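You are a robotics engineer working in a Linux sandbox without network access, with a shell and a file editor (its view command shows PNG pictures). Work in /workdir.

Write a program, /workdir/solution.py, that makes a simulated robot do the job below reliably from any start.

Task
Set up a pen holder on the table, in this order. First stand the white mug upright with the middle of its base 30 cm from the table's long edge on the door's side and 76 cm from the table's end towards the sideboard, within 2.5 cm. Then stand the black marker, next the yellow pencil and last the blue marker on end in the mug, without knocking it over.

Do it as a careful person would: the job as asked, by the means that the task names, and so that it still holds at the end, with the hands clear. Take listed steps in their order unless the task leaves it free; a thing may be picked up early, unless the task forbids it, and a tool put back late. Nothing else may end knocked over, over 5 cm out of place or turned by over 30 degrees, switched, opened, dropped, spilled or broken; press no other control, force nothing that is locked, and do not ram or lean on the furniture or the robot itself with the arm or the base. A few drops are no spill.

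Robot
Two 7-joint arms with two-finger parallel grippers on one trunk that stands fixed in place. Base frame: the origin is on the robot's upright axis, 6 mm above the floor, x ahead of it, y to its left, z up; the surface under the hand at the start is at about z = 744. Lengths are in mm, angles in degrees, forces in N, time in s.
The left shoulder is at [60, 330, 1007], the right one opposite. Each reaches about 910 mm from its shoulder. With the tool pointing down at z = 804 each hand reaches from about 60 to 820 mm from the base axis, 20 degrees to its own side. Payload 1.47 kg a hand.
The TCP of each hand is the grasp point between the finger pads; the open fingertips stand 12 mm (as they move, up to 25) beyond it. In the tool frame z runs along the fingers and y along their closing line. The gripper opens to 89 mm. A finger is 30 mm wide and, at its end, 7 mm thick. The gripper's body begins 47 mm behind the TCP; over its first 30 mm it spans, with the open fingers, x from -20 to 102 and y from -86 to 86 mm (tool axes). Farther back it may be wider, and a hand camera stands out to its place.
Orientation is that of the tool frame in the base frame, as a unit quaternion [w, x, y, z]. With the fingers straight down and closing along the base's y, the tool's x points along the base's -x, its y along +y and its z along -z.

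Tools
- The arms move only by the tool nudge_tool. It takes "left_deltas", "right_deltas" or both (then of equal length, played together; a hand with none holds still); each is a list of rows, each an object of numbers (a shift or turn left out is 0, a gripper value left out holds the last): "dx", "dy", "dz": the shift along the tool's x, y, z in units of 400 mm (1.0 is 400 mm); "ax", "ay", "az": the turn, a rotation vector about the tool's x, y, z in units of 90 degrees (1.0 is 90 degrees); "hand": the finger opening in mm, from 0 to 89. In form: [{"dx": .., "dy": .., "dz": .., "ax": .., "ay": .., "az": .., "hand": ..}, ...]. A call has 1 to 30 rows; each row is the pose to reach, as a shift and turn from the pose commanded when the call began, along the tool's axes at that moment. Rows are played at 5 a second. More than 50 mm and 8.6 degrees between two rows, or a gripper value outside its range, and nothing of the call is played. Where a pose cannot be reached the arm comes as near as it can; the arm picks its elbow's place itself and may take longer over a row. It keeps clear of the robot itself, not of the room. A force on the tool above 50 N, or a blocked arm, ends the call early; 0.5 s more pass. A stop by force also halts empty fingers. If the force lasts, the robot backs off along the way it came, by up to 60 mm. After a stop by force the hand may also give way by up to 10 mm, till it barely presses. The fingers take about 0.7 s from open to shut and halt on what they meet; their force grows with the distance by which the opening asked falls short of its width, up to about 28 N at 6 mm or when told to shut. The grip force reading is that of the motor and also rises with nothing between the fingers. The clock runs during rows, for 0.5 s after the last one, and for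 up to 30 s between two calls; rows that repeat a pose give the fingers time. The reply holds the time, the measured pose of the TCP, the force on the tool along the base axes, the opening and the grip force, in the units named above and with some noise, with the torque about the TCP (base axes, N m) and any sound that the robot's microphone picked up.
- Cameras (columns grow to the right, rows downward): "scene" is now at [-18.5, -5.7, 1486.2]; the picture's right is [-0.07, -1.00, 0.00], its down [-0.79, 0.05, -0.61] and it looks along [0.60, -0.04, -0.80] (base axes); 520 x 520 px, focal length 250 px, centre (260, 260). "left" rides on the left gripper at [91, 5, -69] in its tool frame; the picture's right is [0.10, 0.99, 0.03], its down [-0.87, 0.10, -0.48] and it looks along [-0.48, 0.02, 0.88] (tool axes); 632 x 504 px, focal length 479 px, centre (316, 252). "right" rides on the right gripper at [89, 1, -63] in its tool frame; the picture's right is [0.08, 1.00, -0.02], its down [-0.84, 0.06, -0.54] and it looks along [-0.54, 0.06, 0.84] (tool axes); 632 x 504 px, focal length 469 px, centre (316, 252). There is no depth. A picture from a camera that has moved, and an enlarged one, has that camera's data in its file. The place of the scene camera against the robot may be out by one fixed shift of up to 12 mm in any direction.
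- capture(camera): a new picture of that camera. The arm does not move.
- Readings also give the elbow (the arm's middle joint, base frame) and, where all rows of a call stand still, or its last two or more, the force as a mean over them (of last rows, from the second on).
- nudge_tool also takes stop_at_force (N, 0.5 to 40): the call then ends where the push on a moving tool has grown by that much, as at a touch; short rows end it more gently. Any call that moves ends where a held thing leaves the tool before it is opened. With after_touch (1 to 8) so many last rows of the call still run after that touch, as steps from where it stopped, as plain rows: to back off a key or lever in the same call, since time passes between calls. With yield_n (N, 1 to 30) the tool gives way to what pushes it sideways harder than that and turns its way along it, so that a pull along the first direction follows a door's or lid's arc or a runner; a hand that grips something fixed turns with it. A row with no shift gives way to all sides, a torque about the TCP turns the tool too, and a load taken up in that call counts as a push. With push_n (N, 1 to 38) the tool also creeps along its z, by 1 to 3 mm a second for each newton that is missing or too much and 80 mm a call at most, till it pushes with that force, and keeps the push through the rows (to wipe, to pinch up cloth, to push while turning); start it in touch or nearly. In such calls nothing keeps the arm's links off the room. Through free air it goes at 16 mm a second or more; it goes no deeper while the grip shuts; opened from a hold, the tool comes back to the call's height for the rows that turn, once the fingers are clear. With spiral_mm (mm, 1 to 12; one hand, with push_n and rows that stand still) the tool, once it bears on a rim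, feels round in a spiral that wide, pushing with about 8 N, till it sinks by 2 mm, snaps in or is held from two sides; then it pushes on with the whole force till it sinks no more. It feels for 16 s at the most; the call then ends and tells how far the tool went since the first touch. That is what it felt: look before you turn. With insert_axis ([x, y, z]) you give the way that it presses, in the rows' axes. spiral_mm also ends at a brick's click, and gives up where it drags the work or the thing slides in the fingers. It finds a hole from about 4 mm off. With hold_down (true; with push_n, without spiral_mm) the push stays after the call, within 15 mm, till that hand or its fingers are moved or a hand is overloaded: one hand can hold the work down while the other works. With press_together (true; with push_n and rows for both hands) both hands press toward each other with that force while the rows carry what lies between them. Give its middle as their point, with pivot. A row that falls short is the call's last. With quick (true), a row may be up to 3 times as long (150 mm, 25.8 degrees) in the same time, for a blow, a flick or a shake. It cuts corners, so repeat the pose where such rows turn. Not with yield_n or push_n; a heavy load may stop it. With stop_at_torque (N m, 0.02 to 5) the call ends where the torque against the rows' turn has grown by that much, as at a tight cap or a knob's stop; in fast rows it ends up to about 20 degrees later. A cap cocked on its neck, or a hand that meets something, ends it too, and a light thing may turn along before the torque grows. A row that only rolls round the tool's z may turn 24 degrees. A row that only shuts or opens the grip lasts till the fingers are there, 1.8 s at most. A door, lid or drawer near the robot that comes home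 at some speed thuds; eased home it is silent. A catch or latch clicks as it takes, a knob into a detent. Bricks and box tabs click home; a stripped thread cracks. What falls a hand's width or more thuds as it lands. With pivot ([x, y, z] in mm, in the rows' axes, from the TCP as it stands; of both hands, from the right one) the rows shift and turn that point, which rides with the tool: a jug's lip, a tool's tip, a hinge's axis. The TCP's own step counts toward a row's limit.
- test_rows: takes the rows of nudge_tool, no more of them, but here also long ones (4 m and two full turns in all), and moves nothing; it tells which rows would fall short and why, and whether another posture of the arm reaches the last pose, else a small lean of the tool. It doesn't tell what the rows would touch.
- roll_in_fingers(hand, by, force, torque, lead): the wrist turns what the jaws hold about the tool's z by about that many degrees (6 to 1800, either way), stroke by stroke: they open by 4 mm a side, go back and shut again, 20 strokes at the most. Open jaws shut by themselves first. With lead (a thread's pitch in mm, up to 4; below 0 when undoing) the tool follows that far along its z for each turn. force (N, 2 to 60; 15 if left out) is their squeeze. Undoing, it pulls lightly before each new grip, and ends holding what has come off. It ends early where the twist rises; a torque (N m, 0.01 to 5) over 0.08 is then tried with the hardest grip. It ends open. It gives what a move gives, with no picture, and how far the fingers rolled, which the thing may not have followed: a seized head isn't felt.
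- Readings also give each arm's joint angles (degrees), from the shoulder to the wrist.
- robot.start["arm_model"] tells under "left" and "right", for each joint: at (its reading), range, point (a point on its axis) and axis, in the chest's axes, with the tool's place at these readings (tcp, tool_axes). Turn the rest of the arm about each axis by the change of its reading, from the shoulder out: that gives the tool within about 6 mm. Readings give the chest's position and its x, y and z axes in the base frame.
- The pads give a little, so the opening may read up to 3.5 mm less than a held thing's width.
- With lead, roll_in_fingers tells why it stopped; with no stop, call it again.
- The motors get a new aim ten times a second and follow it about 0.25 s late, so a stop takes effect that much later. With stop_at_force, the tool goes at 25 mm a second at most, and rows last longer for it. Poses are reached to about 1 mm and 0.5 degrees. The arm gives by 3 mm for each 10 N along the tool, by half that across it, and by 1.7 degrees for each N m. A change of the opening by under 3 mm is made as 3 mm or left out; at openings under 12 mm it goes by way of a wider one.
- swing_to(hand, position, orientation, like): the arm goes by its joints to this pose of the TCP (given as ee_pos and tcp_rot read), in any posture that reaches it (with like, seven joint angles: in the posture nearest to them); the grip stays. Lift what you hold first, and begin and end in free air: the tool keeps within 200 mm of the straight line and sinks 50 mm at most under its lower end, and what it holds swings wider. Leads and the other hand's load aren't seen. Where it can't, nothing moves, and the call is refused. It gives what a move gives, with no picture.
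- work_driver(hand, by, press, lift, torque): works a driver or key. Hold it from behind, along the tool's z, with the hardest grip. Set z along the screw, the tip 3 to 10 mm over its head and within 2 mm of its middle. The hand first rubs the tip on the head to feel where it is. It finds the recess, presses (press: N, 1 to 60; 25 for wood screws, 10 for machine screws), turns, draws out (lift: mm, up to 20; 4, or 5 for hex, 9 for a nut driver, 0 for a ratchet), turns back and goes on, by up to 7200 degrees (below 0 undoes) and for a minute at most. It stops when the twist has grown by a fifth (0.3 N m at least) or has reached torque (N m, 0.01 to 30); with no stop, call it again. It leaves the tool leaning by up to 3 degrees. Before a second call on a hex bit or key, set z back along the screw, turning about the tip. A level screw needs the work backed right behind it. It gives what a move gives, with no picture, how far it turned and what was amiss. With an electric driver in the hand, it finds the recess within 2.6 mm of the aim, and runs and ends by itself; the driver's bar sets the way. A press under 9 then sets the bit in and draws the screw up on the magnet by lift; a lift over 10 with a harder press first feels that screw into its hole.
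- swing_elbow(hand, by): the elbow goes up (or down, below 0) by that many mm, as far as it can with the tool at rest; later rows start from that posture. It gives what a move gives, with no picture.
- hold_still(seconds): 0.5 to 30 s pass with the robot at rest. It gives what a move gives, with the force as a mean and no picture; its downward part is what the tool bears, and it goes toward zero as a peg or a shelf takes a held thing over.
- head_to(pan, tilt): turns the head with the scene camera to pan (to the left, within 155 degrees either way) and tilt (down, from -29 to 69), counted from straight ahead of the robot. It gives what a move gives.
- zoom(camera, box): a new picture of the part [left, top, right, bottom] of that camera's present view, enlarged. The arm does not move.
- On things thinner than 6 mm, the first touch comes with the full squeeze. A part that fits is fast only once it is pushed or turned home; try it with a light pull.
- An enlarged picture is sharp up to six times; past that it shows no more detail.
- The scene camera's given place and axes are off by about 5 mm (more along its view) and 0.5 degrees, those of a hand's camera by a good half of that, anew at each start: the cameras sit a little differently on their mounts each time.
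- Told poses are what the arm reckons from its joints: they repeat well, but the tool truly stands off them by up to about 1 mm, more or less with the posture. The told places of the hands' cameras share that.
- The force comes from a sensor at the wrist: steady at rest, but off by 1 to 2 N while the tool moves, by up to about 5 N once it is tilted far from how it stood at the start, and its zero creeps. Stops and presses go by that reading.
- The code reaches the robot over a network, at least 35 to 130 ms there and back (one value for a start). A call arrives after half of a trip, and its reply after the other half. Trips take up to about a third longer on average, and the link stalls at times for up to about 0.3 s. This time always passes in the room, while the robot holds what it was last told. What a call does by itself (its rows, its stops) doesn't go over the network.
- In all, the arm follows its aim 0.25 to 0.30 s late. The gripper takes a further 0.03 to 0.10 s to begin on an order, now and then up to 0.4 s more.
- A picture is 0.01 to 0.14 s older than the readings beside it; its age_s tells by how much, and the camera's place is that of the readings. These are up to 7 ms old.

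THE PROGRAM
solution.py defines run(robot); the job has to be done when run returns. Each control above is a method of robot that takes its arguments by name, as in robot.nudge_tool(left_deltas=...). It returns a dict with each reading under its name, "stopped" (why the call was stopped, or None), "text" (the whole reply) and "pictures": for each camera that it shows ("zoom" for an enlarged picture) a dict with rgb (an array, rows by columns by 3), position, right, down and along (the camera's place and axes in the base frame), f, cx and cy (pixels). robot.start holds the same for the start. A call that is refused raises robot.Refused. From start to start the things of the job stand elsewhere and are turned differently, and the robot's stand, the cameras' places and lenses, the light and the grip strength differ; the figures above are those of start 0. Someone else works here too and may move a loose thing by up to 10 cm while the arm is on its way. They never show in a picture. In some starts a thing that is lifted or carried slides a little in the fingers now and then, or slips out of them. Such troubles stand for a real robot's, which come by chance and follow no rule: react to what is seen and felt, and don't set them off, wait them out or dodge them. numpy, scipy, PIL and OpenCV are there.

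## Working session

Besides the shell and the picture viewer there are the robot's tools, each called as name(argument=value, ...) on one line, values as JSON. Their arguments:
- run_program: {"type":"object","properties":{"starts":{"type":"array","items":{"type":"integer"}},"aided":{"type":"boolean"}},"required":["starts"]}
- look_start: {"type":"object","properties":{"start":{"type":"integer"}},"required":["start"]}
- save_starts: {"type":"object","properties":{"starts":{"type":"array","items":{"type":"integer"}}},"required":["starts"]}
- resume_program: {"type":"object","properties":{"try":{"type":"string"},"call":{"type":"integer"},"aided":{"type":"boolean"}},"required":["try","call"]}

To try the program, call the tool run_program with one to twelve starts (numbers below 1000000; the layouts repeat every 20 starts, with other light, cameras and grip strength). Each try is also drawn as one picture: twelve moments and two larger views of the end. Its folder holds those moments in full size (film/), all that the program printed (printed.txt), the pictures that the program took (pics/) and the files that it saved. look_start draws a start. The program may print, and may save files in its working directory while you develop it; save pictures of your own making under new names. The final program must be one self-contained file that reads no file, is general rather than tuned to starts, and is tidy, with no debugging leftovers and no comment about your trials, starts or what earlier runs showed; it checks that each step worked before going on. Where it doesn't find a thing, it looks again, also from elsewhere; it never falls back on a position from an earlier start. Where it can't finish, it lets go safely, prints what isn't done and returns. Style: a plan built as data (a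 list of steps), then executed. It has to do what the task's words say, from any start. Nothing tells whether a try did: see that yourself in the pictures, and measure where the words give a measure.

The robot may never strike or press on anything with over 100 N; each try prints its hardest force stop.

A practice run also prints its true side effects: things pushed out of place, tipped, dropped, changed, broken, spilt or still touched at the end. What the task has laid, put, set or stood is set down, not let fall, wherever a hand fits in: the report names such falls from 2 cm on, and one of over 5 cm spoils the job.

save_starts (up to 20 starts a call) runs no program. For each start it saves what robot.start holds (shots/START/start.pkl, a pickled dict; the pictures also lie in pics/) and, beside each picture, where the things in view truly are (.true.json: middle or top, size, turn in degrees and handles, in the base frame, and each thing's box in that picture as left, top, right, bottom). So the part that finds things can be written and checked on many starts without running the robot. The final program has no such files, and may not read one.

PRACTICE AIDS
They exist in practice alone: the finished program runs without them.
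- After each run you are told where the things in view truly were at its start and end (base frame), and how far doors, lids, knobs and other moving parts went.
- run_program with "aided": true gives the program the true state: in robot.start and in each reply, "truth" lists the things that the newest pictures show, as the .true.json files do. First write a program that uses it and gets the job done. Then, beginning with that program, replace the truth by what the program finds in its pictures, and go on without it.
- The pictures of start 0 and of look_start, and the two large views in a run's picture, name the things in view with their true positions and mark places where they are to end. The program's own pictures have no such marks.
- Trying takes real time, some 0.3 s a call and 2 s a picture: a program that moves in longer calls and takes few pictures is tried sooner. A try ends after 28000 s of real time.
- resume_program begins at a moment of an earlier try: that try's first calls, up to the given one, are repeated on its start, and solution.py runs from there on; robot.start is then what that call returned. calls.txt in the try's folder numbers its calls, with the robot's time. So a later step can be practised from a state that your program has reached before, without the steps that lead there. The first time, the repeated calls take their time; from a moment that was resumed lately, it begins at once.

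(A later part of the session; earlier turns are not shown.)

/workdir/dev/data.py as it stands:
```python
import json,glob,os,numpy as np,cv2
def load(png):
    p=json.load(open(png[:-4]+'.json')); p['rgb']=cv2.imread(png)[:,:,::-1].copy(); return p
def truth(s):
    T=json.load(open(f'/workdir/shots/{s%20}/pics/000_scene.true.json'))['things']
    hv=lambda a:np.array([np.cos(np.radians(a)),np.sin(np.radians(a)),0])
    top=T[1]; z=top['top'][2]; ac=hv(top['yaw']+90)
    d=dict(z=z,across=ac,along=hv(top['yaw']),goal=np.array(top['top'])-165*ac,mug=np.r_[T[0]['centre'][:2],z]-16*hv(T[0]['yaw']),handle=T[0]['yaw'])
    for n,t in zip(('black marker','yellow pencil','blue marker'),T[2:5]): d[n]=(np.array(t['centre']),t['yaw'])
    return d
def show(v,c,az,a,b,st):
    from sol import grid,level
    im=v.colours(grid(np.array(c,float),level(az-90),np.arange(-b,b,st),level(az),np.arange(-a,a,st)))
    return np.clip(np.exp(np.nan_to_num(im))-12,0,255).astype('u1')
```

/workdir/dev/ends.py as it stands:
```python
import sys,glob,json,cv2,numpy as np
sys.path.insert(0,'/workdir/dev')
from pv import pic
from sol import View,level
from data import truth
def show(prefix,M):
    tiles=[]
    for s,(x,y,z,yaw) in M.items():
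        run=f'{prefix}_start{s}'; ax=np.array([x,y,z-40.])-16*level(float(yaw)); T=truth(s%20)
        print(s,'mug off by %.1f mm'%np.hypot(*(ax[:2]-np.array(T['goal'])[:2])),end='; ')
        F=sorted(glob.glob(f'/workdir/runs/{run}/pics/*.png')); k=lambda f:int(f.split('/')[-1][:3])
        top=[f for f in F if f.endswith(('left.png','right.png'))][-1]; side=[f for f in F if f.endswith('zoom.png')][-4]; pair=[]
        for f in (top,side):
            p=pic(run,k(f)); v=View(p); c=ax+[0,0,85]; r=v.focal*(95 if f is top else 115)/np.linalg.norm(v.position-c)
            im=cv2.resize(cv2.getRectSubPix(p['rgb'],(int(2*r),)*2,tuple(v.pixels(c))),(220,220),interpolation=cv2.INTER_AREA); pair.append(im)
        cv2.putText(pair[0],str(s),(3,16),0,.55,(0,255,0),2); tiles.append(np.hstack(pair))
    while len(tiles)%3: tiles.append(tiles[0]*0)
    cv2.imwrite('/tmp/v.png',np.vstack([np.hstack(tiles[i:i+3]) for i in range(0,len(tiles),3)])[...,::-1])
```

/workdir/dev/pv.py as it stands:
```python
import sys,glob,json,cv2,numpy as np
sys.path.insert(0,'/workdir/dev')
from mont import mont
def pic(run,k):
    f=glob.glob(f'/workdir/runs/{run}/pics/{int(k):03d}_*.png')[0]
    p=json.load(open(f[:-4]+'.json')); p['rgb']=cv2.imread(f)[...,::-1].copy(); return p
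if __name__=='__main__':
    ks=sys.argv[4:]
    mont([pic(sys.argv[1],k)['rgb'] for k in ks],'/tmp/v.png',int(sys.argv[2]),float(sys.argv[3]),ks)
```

View /tmp/v.png

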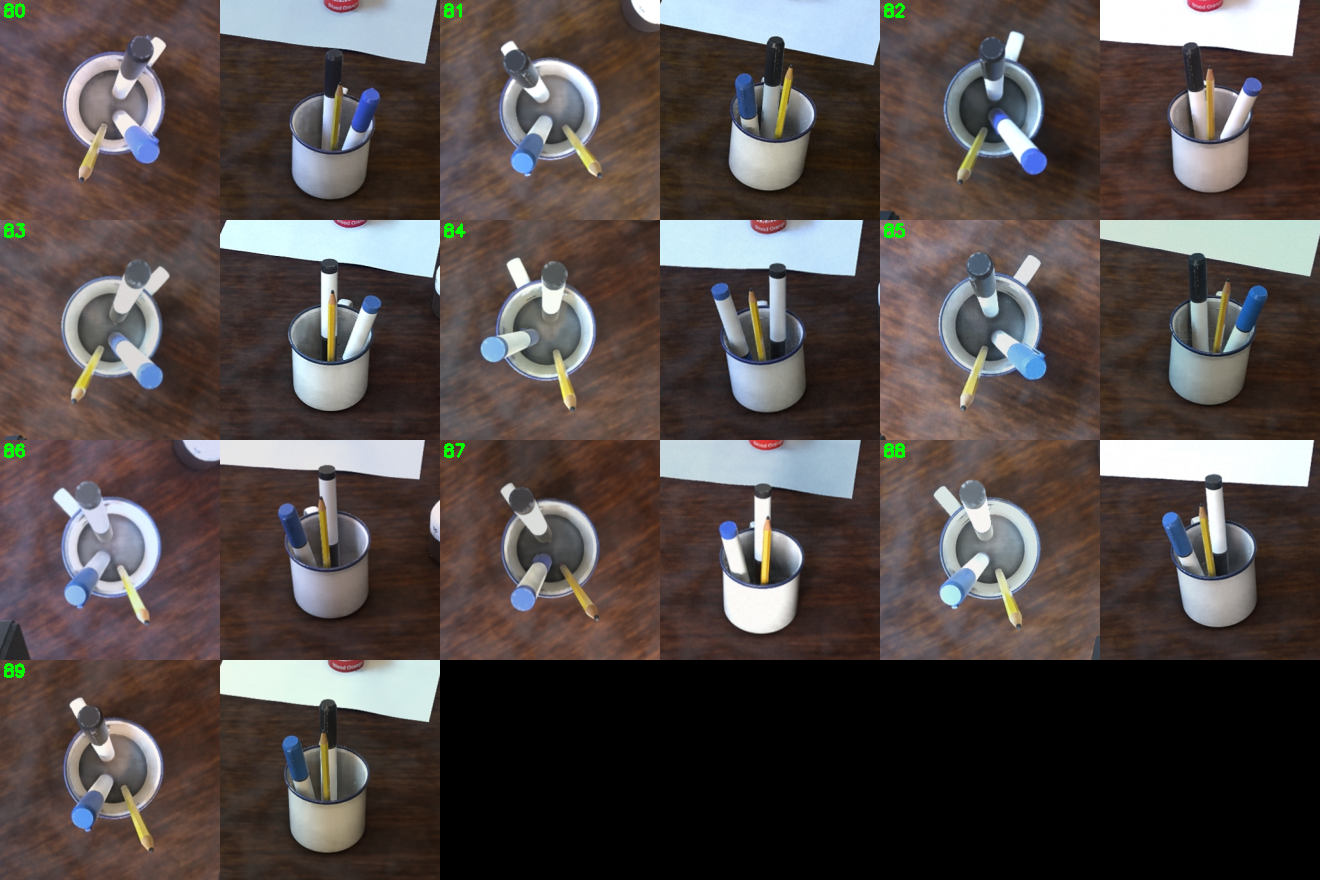

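View /workdir/runs/031_start84/film.png

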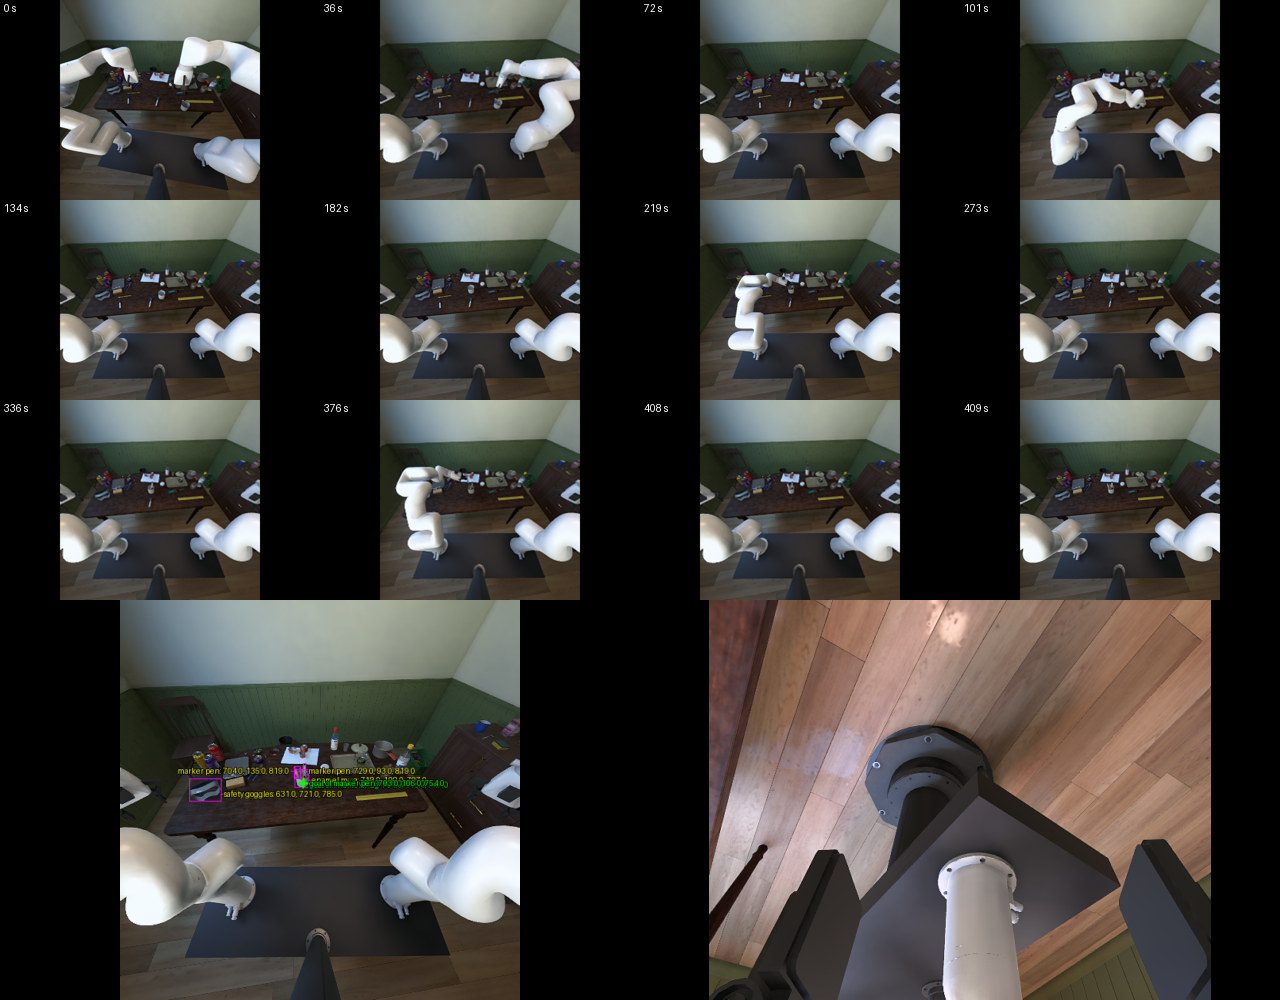

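run_program(starts=[90,91,92,93,94,95,96,97,98,99])

```text
start 90: the program ran to its end; ended at 321 s after 206 calls; force stops 0; side effects: none; picture: runs/032_start90/film.png
truly, at the start (base frame, mm): enamel mug middle [612.0, -185.0, 793.0], turned -13.0 degrees; table top top [868.0, 129.0, 754.0], turned -84.0 degrees; marker pen middle [530.0, 190.0, 763.0], turned 138.0 degrees; pencil middle [505.0, 343.0, 757.0], turned -41.0 degrees; marker pen middle [578.0, 70.0, 763.0], turned 36.0 degrees; long gas lighter middle [732.0, -291.0, 764.0], turned -81.0 degrees; lighter gas slide middle [744.0, -262.0, 777.0], slid to 0.1 (shut 0.0, open 12.0); lighter trigger middle [727.0, -271.0, 763.0], slid to -0.0 (shut 0.0, open 8.0)
truly, at the end (base frame, mm): enamel mug middle [721.0, 107.0, 793.0], turned -15.0 degrees; marker pen middle [733.0, 109.0, 825.0], turned 0.0 degrees; pencil middle [671.0, 109.0, 843.0], turned 177.0 degrees; marker pen middle [696.0, 137.0, 825.0], turned -69.0 degrees; ruler middle [538.0, -450.0, 755.0], turned -89.0 degrees
truly, parts that move: lighter gas slide slides from 0 (shut) to 12 (open) mm: 0.1 at the start, 0.1 to 0.1 on the way, 0.1 at the end; lighter trigger slides from 0 (shut) to 8 (open) mm: -0 at the start, -0 to -0 on the way, -0 at the end; dial turns from 0 (shut) to 355 (open) degrees: 0 at the start, 0 to 0 on the way, 0 at the end; B-marked fuel tab turns from 0 (shut) to 100 (open) degrees: 0 at the start, 0 to 0 on the way, 0 at the end; red strip turns from 0 (shut) to -41 (open) degrees: -0.3 at the start, -0.3 to -0.3 on the way, -0.3 at the end; red strip turns from 0 (shut) to -41 (open) degrees: -0.2 at the start, -0.2 to -0.2 on the way, -0.2 at the end; red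 strip turns from 0 (shut) to -41 (open) degrees: 0.2 at the start, 0.2 to 0.2 on the way, 0.2 at the end; red strip turns from 0 (shut) to -41 (open) degrees: -0.2 at the start, -0.2 to -0.2 on the way, -0.2 at the end
The pen holder is set up.

start 91: the program ran to its end; ended at 421 s after 264 calls; force stops 0; side effects: none; picture: runs/032_start91/film.png
truly, at the start (base frame, mm): enamel mug middle [430.0, -326.0, 787.0], turned 11.0 degrees; table top top [806.0, -128.0, 747.0], turned -97.0 degrees; marker pen middle [472.0, 52.0, 756.0], turned -95.0 degrees; pencil middle [502.0, 208.0, 751.0], turned -24.0 degrees; marker pen middle [487.0, -131.0, 756.0], turned 102.0 degrees; lighter gas slide middle [594.0, -447.0, 770.0], slid to 0.1 (shut 0.0, open 12.0); lighter trigger middle [576.0, -446.0, 757.0], slid to -0.0 (shut 0.0, open 8.0); long gas lighter middle [570.0, -465.0, 758.0], turned -111.0 degrees; dial middle [737.0, -307.0, 795.0], turned to 0.0 degrees (shut 0.0, open 355.0); ruler middle [405.0, -636.0, 749.0], turned -74.0 degrees; kitchen timer middle [737.0, -307.0, 764.0], turned -98.0 degrees
truly, at the end (base frame, mm): enamel mug middle [659.0, -106.0, 787.0], turned 4.0 degrees; marker pen middle [674.0, -106.0, 819.0], turned 0.0 degrees; pencil middle [608.0, -108.0, 837.0], turned 179.0 degrees; marker pen middle [629.0, -83.0, 819.0], turned 116.0 degrees; ruler middle [405.0, -636.0, 749.0], turned -74.0 degrees; lid middle [605.0, -809.0, 957.0], turned -87.0 degrees; snuffer cup middle [587.0, -706.0, 794.0], turned -97.0 degrees; water bottle middle [605.0, -809.0, 854.0], turned -87.0 degrees; lighter trigger middle [576.0, -446.0, 757.0], slid to -0.0 (shut 0.0, open 8.0)
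truly, parts that move: lighter gas slide slides from 0 (shut) to 12 (open) mm: 0.1 at the start, 0.1 to 0.1 on the way, 0.1 at the end; lighter trigger slides from 0 (shut) to 8 (open) mm: -0 at the start, -0 to -0 on the way, -0 at the end; dial turns from 0 (shut) to 355 (open) degrees: 0 at the start, 0 to 0 on the way, 0 at the end; kitchen scale tare button slides from 0 (shut) to 2 (open) mm: -0 at the start, -0 to -0 on the way, -0 at the end; red strip turns from 0 (shut) to -41 (open) degrees: -0.2 at the start, -0.2 to -0.2 on the way, -0.2 at the end; red strip turns from 0 (shut) to -41 (open) degrees: -0.3 at the start, -0.3 to -0.3 on the way, -0.3 at the end; red strip turns from 0 (shut) to -41 (open) degrees: 0.2 at the start, 0.2 to 0.2 on the way, 0.2 at the end; red strip turns from 0 (shut) to -41 (open) degrees: -0.2 at the start, -0.3 to -0.2 on the way, -0.3 at the end
Setback: the mug is no longer where it was seen.
The pen holder is set up.

start 92: the program ran to its end; ended at 360 s after 239 calls; force stops 0; side effects: none; picture: runs/032_start92/film.png
truly, at the start (base frame, mm): enamel mug middle [686.0, -159.0, 786.0], turned -12.0 degrees; table top top [871.0, 39.0, 746.0], turned -90.0 degrees; marker pen middle [511.0, 387.0, 755.0], turned 21.0 degrees; pencil middle [497.0, 232.0, 750.0], turned -35.0 degrees; marker pen middle [452.0, -53.0, 755.0], turned -90.0 degrees
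truly, at the end (base frame, mm): enamel mug middle [721.0, 38.0, 786.0], turned -15.0 degrees; marker pen middle [735.0, 40.0, 818.0], turned -178.0 degrees; pencil middle [671.0, 41.0, 836.0], turned -178.0 degrees; marker pen middle [694.0, 66.0, 818.0], turned -62.0 degrees; ruler middle [550.0, -416.0, 748.0], turned -105.0 degrees
truly, parts that move: dial turns from 0 (shut) to 355 (open) degrees: 0 at the start, 0 to 0 on the way, 0 at the end; lighter trigger slides from 0 (shut) to 8 (open) mm: -0 at the start, -0 to -0 on the way, -0 at the end; lighter gas slide slides from 0 (shut) to 12 (open) mm: 0.1 at the start, 0.1 to 0.1 on the way, 0.1 at the end; red strip turns from 0 (shut) to -41 (open) degrees: -0.2 at the start, -0.2 to -0.2 on the way, -0.2 at the end; red strip turns from 0 (shut) to -41 (open) degrees: -0.2 at the start, -0.2 to -0.2 on the way, -0.2 at the end; red strip turns from 0 (shut) to -41 (open) degrees: -0.2 at the start, -0.2 to -0.2 on the way, -0.2 at the end; B-marked fuel tab turns from 0 (shut) to 100 (open) degrees: 0 at the start, 0 to 0 on the way, 0 at the end; red strip turns from 0 (shut) to -41 (open) degrees: -0.3 at the start, -0.3 to -0.3 on the way, -0.3 at the end
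Setback: the blue marker is not to be seen under the hand.
The pen holder is set up.

start 93: the program ran to its end; ended at 438 s after 269 calls; force stops 0; side effects: none; picture: runs/032_start93/film.png
truly, at the start (base frame, mm): enamel mug middle [482.0, -287.0, 783.0], turned 22.0 degrees; table top top [787.0, 36.0, 743.0], turned -84.0 degrees; marker pen middle [491.0, 204.0, 752.0], turned 163.0 degrees; pencil middle [363.0, 377.0, 747.0], turned -117.0 degrees; marker pen middle [611.0, -170.0, 752.0], turned -50.0 degrees; dial middle [696.0, -129.0, 791.0], turned to 0.0 degrees (shut 0.0, open 355.0); kitchen timer middle [696.0, -129.0, 760.0], turned -39.0 degrees; long gas lighter middle [639.0, -402.0, 754.0], turned -100.0 degrees; lighter gas slide middle [659.0, -379.0, 766.0], slid to 0.1 (shut 0.0, open 12.0); lighter trigger middle [641.0, -382.0, 753.0], slid to -0.0 (shut 0.0, open 8.0)
truly, at the end (base frame, mm): enamel mug middle [639.0, 17.0, 783.0], turned 10.0 degrees; marker pen middle [649.0, 31.0, 815.0], turned 25.0 degrees; pencil middle [588.0, 15.0, 832.0], turned 179.0 degrees; marker pen middle [622.0, -14.0, 815.0], turned 87.0 degrees; ruler middle [487.0, -559.0, 745.0], turned -103.0 degrees; safety goggles middle [572.0, 657.0, 782.0], turned -69.0 degrees; sanding block middle [568.0, 494.0, 758.0], turned -18.0 degrees
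truly, parts that move: dial turns from 0 (shut) to 355 (open) degrees: 0 at the start, 0 to 0 on the way, 0 at the end; lighter gas slide slides from 0 (shut) to 12 (open) mm: 0.1 at the start, 0.1 to 0.1 on the way, 0.1 at the end; lighter trigger slides from 0 (shut) to 8 (open) mm: -0 at the start, -0 to -0 on the way, -0 at the end; kitchen scale tare button slides from 0 (shut) to 2 (open) mm: -0 at the start, -0 to -0 on the way, -0 at the end; red strip turns from 0 (shut) to -41 (open) degrees: -0.3 at the start, -0.3 to -0.2 on the way, -0.2 at the end; red strip turns from 0 (shut) to -41 (open) degrees: -0.2 at the start, -0.2 to -0.2 on the way, -0.2 at the end; red strip turns from 0 (shut) to -40 (open) degrees: -0 at the start, -0 to -0 on the way, -0 at the end; B-marked fuel tab turns from 0 (shut) to 100 (open) degrees: 0 at the start, 0 to 0 on the way, 0 at the end
Setback: the yellow pencil has slipped out of the fingers.
Setback: the yellow pencil has slipped out of the fingers.
The pen holder is set up.

start 94: the program ran to its end; ended at 418 s after 273 calls; force stops 0; side effects: none; picture: runs/032_start94/film.png
truly, at the start (base frame, mm): enamel mug middle [558.0, -279.0, 793.0], turned 9.0 degrees; table top top [868.0, -19.0, 753.0], turned -89.0 degrees; marker pen middle [778.0, 145.0, 762.0], turned 36.0 degrees; pencil middle [513.0, 150.0, 756.0], turned -95.0 degrees; marker pen middle [449.0, -237.0, 762.0], turned 105.0 degrees; long gas lighter middle [662.0, -436.0, 763.0], turned -73.0 degrees; lighter gas slide middle [669.0, -406.0, 776.0], slid to 0.1 (shut 0.0, open 12.0); lighter trigger middle [654.0, -417.0, 763.0], slid to -0.0 (shut 0.0, open 8.0)
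truly, at the end (base frame, mm): enamel mug middle [718.0, -19.0, 793.0], turned -6.0 degrees; marker pen middle [733.0, -18.0, 824.0], turned -179.0 degrees; pencil middle [668.0, -18.0, 842.0], turned 179.0 degrees; marker pen middle [690.0, -41.0, 824.0], turned -123.0 degrees; ruler middle [570.0, -537.0, 754.0], turned -67.0 degrees
truly, parts that move: lighter gas slide slides from 0 (shut) to 12 (open) mm: 0.1 at the start, 0.1 to 0.1 on the way, 0.1 at the end; lighter trigger slides from 0 (shut) to 8 (open) mm: -0 at the start, -0 to -0 on the way, -0 at the end; dial turns from 0 (shut) to 355 (open) degrees: 0 at the start, 0 to 0 on the way, 0 at the end; red strip turns from 0 (shut) to -40 (open) degrees: 0 at the start, 0 to 0 on the way, 0 at the end; red strip turns from 0 (shut) to -40 (open) degrees: 0 at the start, 0 to 0 on the way, 0 at the end; red strip turns from 0 (shut) to -40 (open) degrees: 0 at the start, 0 to 0 on the way, 0 at the end; red strip turns from 0 (shut) to -41 (open) degrees: 1.1 at the start, 1.1 to 1.1 on the way, 1.1 at the end; B-marked fuel tab turns from 0 (shut) to 100 (open) degrees: 0 at the start, 0 to 0 on the way, 0 at the end
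Setback: the mug has slipped out of the fingers.
Setback: the yellow pencil has slipped out of the fingers.
The pen holder is set up.

start 95: the program ran to its end; ended at 408 s after 261 calls; force stops 0; side effects: none; picture: runs/032_start95/film.png
truly, at the start (base frame, mm): enamel mug middle [474.0, -317.0, 784.0], turned -10.0 degrees; table top top [828.0, -72.0, 744.0], turned -96.0 degrees; marker pen middle [518.0, 275.0, 753.0], turned 77.0 degrees; pencil middle [707.0, 64.0, 748.0], turned -3.0 degrees; marker pen middle [427.0, 59.0, 753.0], turned 80.0 degrees
truly, at the end (base frame, mm): enamel mug middle [679.0, -60.0, 784.0], turned -13.0 degrees; table top top [828.0, -72.0, 744.0], turned -96.0 degrees; marker pen middle [691.0, -57.0, 816.0], turned 0.0 degrees; pencil middle [630.0, -57.0, 834.0], turned 179.0 degrees; marker pen middle [651.0, -31.0, 815.0], turned 109.0 degrees; ruler middle [445.0, -537.0, 746.0], turned -96.0 degrees; lid middle [640.0, -757.0, 954.0], turned -86.0 degrees; snuffer cup middle [620.0, -655.0, 791.0], turned -96.0 degrees; lighter trigger middle [574.0, -445.0, 754.0], slid to -0.0 (shut 0.0, open 8.0)
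truly, parts that move: lighter trigger slides from 0 (shut) to 8 (open) mm: -0 at the start, -0 to -0 on the way, -0 at the end; lighter gas slide slides from 0 (shut) to 12 (open) mm: 0.1 at the start, 0.1 to 0.1 on the way, 0.1 at the end; dial turns from 0 (shut) to 355 (open) degrees: 0 at the start, 0 to 0 on the way, 0 at the end; red strip turns from 0 (shut) to -41 (open) degrees: -0.2 at the start, -0.3 to -0.2 on the way, -0.3 at the end; red strip turns from 0 (shut) to -41 (open) degrees: -0.3 at the start, -0.3 to -0.3 on the way, -0.3 at the end; red strip turns from 0 (shut) to -41 (open) degrees: -0.2 at the start, -0.2 to -0.2 on the way, -0.2 at the end; red strip turns from 0 (shut) to -41 (open) degrees: -0.2 at the start, -0.2 to -0.2 on the way, -0.2 at the end; red strip turns from 0 (shut) to -41 (open) degrees: -0.2 at the start, -0.2 to -0.2 on the way, -0.2 at the end
Setback: the mug is no longer where it was seen.
The pen holder is set up.

start 96: the program ran to its end; ended at 337 s after 210 calls; force stops 0; side effects: none; picture: runs/032_start96/film.png
truly, at the start (base frame, mm): enamel mug middle [442.0, -286.0, 782.0], turned -18.0 degrees; table top top [831.0, -47.0, 742.0], turned -93.0 degrees; marker pen middle [742.0, 89.0, 751.0], turned -102.0 degrees; pencil middle [444.0, 351.0, 746.0], turned 49.0 degrees; marker pen middle [521.0, -62.0, 751.0], turned 74.0 degrees
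truly, at the end (base frame, mm): enamel mug middle [682.0, -43.0, 782.0], turned -22.0 degrees; marker pen middle [698.0, -37.0, 813.0], turned 177.0 degrees; pencil middle [633.0, -36.0, 831.0], turned -176.0 degrees; marker pen middle [655.0, -12.0, 813.0], turned 114.0 degrees; ruler middle [454.0, -527.0, 743.0], turned -119.0 degrees; lid middle [673.0, -739.0, 952.0], turned -83.0 degrees
truly, parts that move: lighter trigger slides from 0 (shut) to 8 (open) mm: -0 at the start, -0 to -0 on the way, -0 at the end; lighter gas slide slides from 0 (shut) to 12 (open) mm: 0.1 at the start, 0.1 to 0.1 on the way, 0.1 at the end; dial turns from 0 (shut) to 355 (open) degrees: 0 at the start, 0 to 0 on the way, 0 at the end; red strip turns from 0 (shut) to -41 (open) degrees: -0.2 at the start, -0.2 to -0.2 on the way, -0.2 at the end; red strip turns from 0 (shut) to -41 (open) degrees: -0.2 at the start, -0.2 to -0.2 on the way, -0.2 at the end; red strip turns from 0 (shut) to -41 (open) degrees: -0.2 at the start, -0.2 to -0.2 on the way, -0.2 at the end; red strip turns from 0 (shut) to -41 (open) degrees: -0.2 at the start, -0.2 to -0.2 on the way, -0.2 at the end; B-marked fuel tab turns from 0 (shut) to 100 (open) degrees: 0 at the start, 0 to 0 on the way, 0 at the end
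The pen holder is set up.

start 97: the program ran to its end; ended at 377 s after 234 calls; force stops 0; side effects: none; picture: runs/032_start97/film.png
truly, at the start (base frame, mm): enamel mug middle [386.0, -103.0, 798.0], turned 11.0 degrees; table top top [793.0, 45.0, 758.0], turned -89.0 degrees; marker pen middle [422.0, 336.0, 767.0], turned -150.0 degrees; pencil middle [386.0, 90.0, 762.0], turned -37.0 degrees; marker pen middle [598.0, -110.0, 767.0], turned 163.0 degrees; pliers middle [674.0, 343.0, 766.0], turned 37.0 degrees
truly, at the end (base frame, mm): enamel mug middle [643.0, 44.0, 798.0], turned 9.0 degrees; table top top [793.0, 45.0, 758.0], turned -89.0 degrees; marker pen middle [655.0, 42.0, 830.0], turned 1.0 degrees; pencil middle [592.0, 39.0, 847.0], turned 179.0 degrees; marker pen middle [614.0, 67.0, 830.0], turned 119.0 degrees; ruler middle [466.0, -508.0, 760.0], turned -54.0 degrees; lid middle [685.0, -657.0, 968.0], turned -79.0 degrees; safety goggles middle [632.0, 683.0, 794.0], turned -74.0 degrees
truly, parts that move: lighter trigger slides from 0 (shut) to 8 (open) mm: -0 at the start, -0 to -0 on the way, -0 at the end; lighter gas slide slides from 0 (shut) to 12 (open) mm: 0.1 at the start, 0.1 to 0.1 on the way, 0.1 at the end; dial turns from 0 (shut) to 355 (open) degrees: 0 at the start, 0 to 0 on the way, 0 at the end; red strip turns from 0 (shut) to -41 (open) degrees: -0.3 at the start, -0.3 to -0.3 on the way, -0.3 at the end; red strip turns from 0 (shut) to -41 (open) degrees: -0.2 at the start, -0.2 to -0.2 on the way, -0.2 at the end; red strip turns from 0 (shut) to -41 (open) degrees: -0.3 at the start, -0.3 to -0.2 on the way, -0.2 at the end; red strip turns from 0 (shut) to -41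 (open) degrees: -0.2 at the start, -0.2 to -0.2 on the way, -0.2 at the end; red strip turns from 0 (shut) to -41 (open) degrees: -0.2 at the start, -0.2 to -0.2 on the way, -0.2 at the end
Setback: the mug is no longer where it was seen.
The pen holder is set up.

start 98: the program ran to its end; ended at 403 s after 241 calls; force stops 0; side effects: none; picture: runs/032_start98/film.png
truly, at the start (base frame, mm): enamel mug middle [545.0, -175.0, 781.0], turned 19.0 degrees; table top top [857.0, 68.0, 741.0], turned -86.0 degrees; marker pen middle [501.0, 180.0, 750.0], turned -11.0 degrees; pencil middle [644.0, 282.0, 745.0], turned 24.0 degrees; marker pen middle [472.0, 15.0, 750.0], turned -120.0 degrees; lighter trigger middle [670.0, -291.0, 751.0], slid to -0.0 (shut 0.0, open 8.0); long gas lighter middle [668.0, -311.0, 751.0], turned -99.0 degrees; lighter gas slide middle [688.0, -288.0, 764.0], slid to 0.1 (shut 0.0, open 12.0); dial middle [746.0, -88.0, 788.0], turned to 0.0 degrees (shut 0.0, open 355.0); kitchen timer middle [746.0, -88.0, 758.0], turned -92.0 degrees
truly, at the end (base frame, mm): enamel mug middle [709.0, 61.0, 781.0], turned 15.0 degrees; marker pen middle [721.0, 56.0, 813.0], turned -179.0 degrees; pencil middle [659.0, 57.0, 830.0], turned 172.0 degrees; marker pen middle [681.0, 33.0, 813.0], turned -121.0 degrees; safety goggles middle [608.0, 665.0, 778.0], turned -103.0 degrees; ruler middle [544.0, -497.0, 742.0], turned -75.0 degrees
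truly, parts that move: lighter trigger slides from 0 (shut) to 8 (open) mm: -0 at the start, -0 to -0 on the way, -0 at the end; lighter gas slide slides from 0 (shut) to 12 (open) mm: 0.1 at the start, 0.1 to 0.1 on the way, 0.1 at the end; dial turns from 0 (shut) to 355 (open) degrees: 0 at the start, 0 to 0 on the way, 0 at the end; red strip turns from 0 (shut) to -41 (open) degrees: -0.2 at the start, -0.2 to -0.2 on the way, -0.2 at the end; red strip turns from 0 (shut) to -41 (open) degrees: -0.2 at the start, -0.2 to -0.2 on the way, -0.2 at the end; red strip turns from 0 (shut) to -40 (open) degrees: -0 at the start, -0 to -0 on the way, -0 at the end; B-marked fuel tab turns from 0 (shut) to 100 (open) degrees: 0 at the start, 0 to 0 on the way, 0 at the end; red strip turns from 0 (shut) to -41 (open) degrees: -0.3 at the start, -0.3 to -0.3 on the way, -0.3 at the end
The pen holder is set up.

start 99: the program ran to its end; ended at 419 s after 243 calls; force stops 0; side effects: none; picture: runs/032_start99/film.png
truly, at the start (base frame, mm): enamel mug middle [420.0, -232.0, 787.0], turned -14.0 degrees; table top top [802.0, -91.0, 747.0], turned -97.0 degrees; marker pen middle [541.0, 286.0, 756.0], turned 60.0 degrees; pencil middle [643.0, 130.0, 751.0], turned 11.0 degrees; marker pen middle [483.0, -144.0, 756.0], turned -12.0 degrees
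truly, at the end (base frame, mm): enamel mug middle [659.0, -78.0, 787.0], turned -27.0 degrees; marker pen middle [672.0, -73.0, 819.0], turned 0.0 degrees; pencil middle [610.0, -71.0, 837.0], turned 179.0 degrees; marker pen middle [633.0, -47.0, 819.0], turned -54.0 degrees; ruler middle [379.0, -553.0, 748.0], turned -75.0 degrees; lid middle [602.0, -773.0, 957.0], turned -87.0 degrees; snuffer cup middle [584.0, -670.0, 795.0], turned -97.0 degrees; water bottle middle [602.0, -773.0, 853.0], turned -87.0 degrees; lighter trigger middle [557.0, -446.0, 757.0], slid to -0.0 (shut 0.0, open 8.0); lighter gas slide middle [573.0, -437.0, 770.0], slid to 0.1 (shut 0.0, open 12.0)
truly, parts that move: lighter gas slide slides from 0 (shut) to 12 (open) mm: 0.1 at the start, 0.1 to 0.1 on the way, 0.1 at the end; lighter trigger slides from 0 (shut) to 8 (open) mm: -0 at the start, -0 to -0 on the way, -0 at the end; dial turns from 0 (shut) to 355 (open) degrees: 0 at the start, 0 to 0 on the way, 0 at the end; red strip turns from 0 (shut) to -41 (open) degrees: -0.2 at the start, -0.3 to -0.2 on the way, -0.3 at the end; red strip turns from 0 (shut) to -41 (open) degrees: -0.3 at the start, -0.3 to -0.3 on the way, -0.3 at the end; red strip turns from 0 (shut) to -41 (open) degrees: -0.2 at the start, -0.2 to -0.2 on the way, -0.2 at the end; red strip turns from 0 (shut) to -41 (open) degrees: 0.1 at the start, 0.1 to 0.1 on the way, 0.1 at the end; red strip turns from 0 (shut) to -41 (open) degrees: -0.2 at the start, -0.2 to -0.2 on the way, -0.2 at the end
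The pen holder is set up.
```

```bash
cd /workdir && python - <<'E'
import sys; sys.path.insert(0,'dev')
from ends import show
show('032',{90:(721,107,793,-15),91:(659,-106,787,4),92:(721,38,786,-15),93:(639,17,783,10),94:(718,-19,793,-6),95:(679,-60,784,-13),96:(682,-43,782,-22),97:(643,44,798,9),98:(709,61,781,15),99:(659,-78,787,-27)})
E
echo; cmp solution.py dev/good_031.py && echo same; grep Setback runs/03[12]_*/printed.txt | sed 's#runs/03._##; s#/printed.txt##'
```

```text
90 mug off by 1.8 mm; 91 mug off by 1.1 mm; 92 mug off by 3.2 mm; 93 mug off by 4.5 mm; 94 mug off by 4.6 mm; 95 mug off by 1.7 mm; 96 mug off by 1.7 mm; 97 mug off by 1.0 mm; 98 mug off by 1.2 mm; 99 mug off by 6.5 mm; 
same
start81:Setback: the yellow pencil has slipped out of the fingers.
start82:Setback: the blue marker has slipped out of the fingers.
start84:Setback: the mug has slipped out of the fingers.
start84:Setback: the fingers did not get hold of the yellow pencil.
start85:Setback: the yellow pencil is not to be seen under the hand.
start91:Setback: the mug is no longer where it was seen.
start92:Setback: the blue marker is not to be seen under the hand.
start93:Setback: the yellow pencil has slipped out of the fingers.
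start93:Setback: the yellow pencil has slipped out of the fingers.
start94:Setback: the mug has slipped out of the fingers.
start94:Setback: the yellow pencil has slipped out of the fingers.
start95:Setback: the mug is no longer where it was seen.
start97:Setback: the mug is no longer where it was seen.
```

View /tmp/v.png

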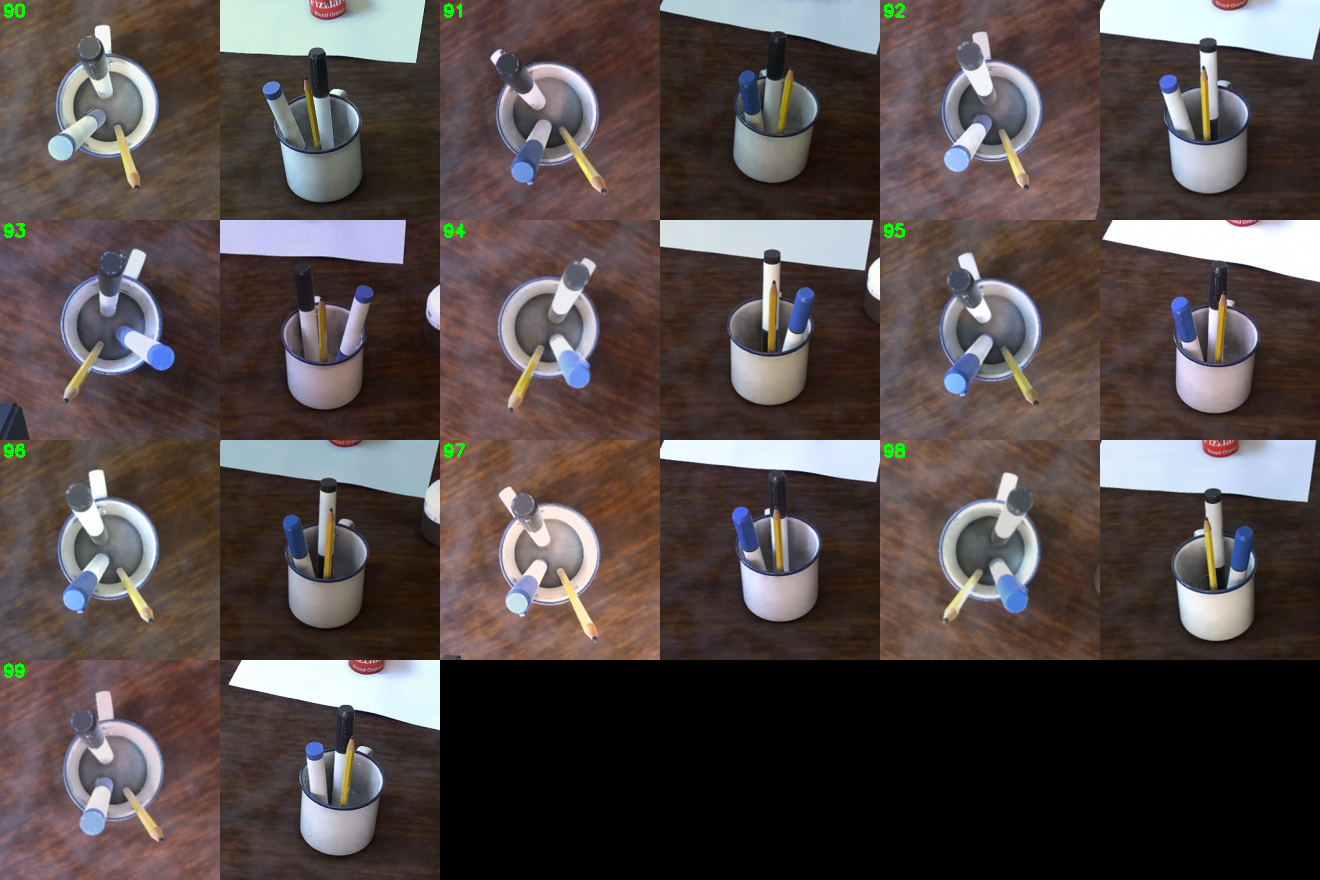

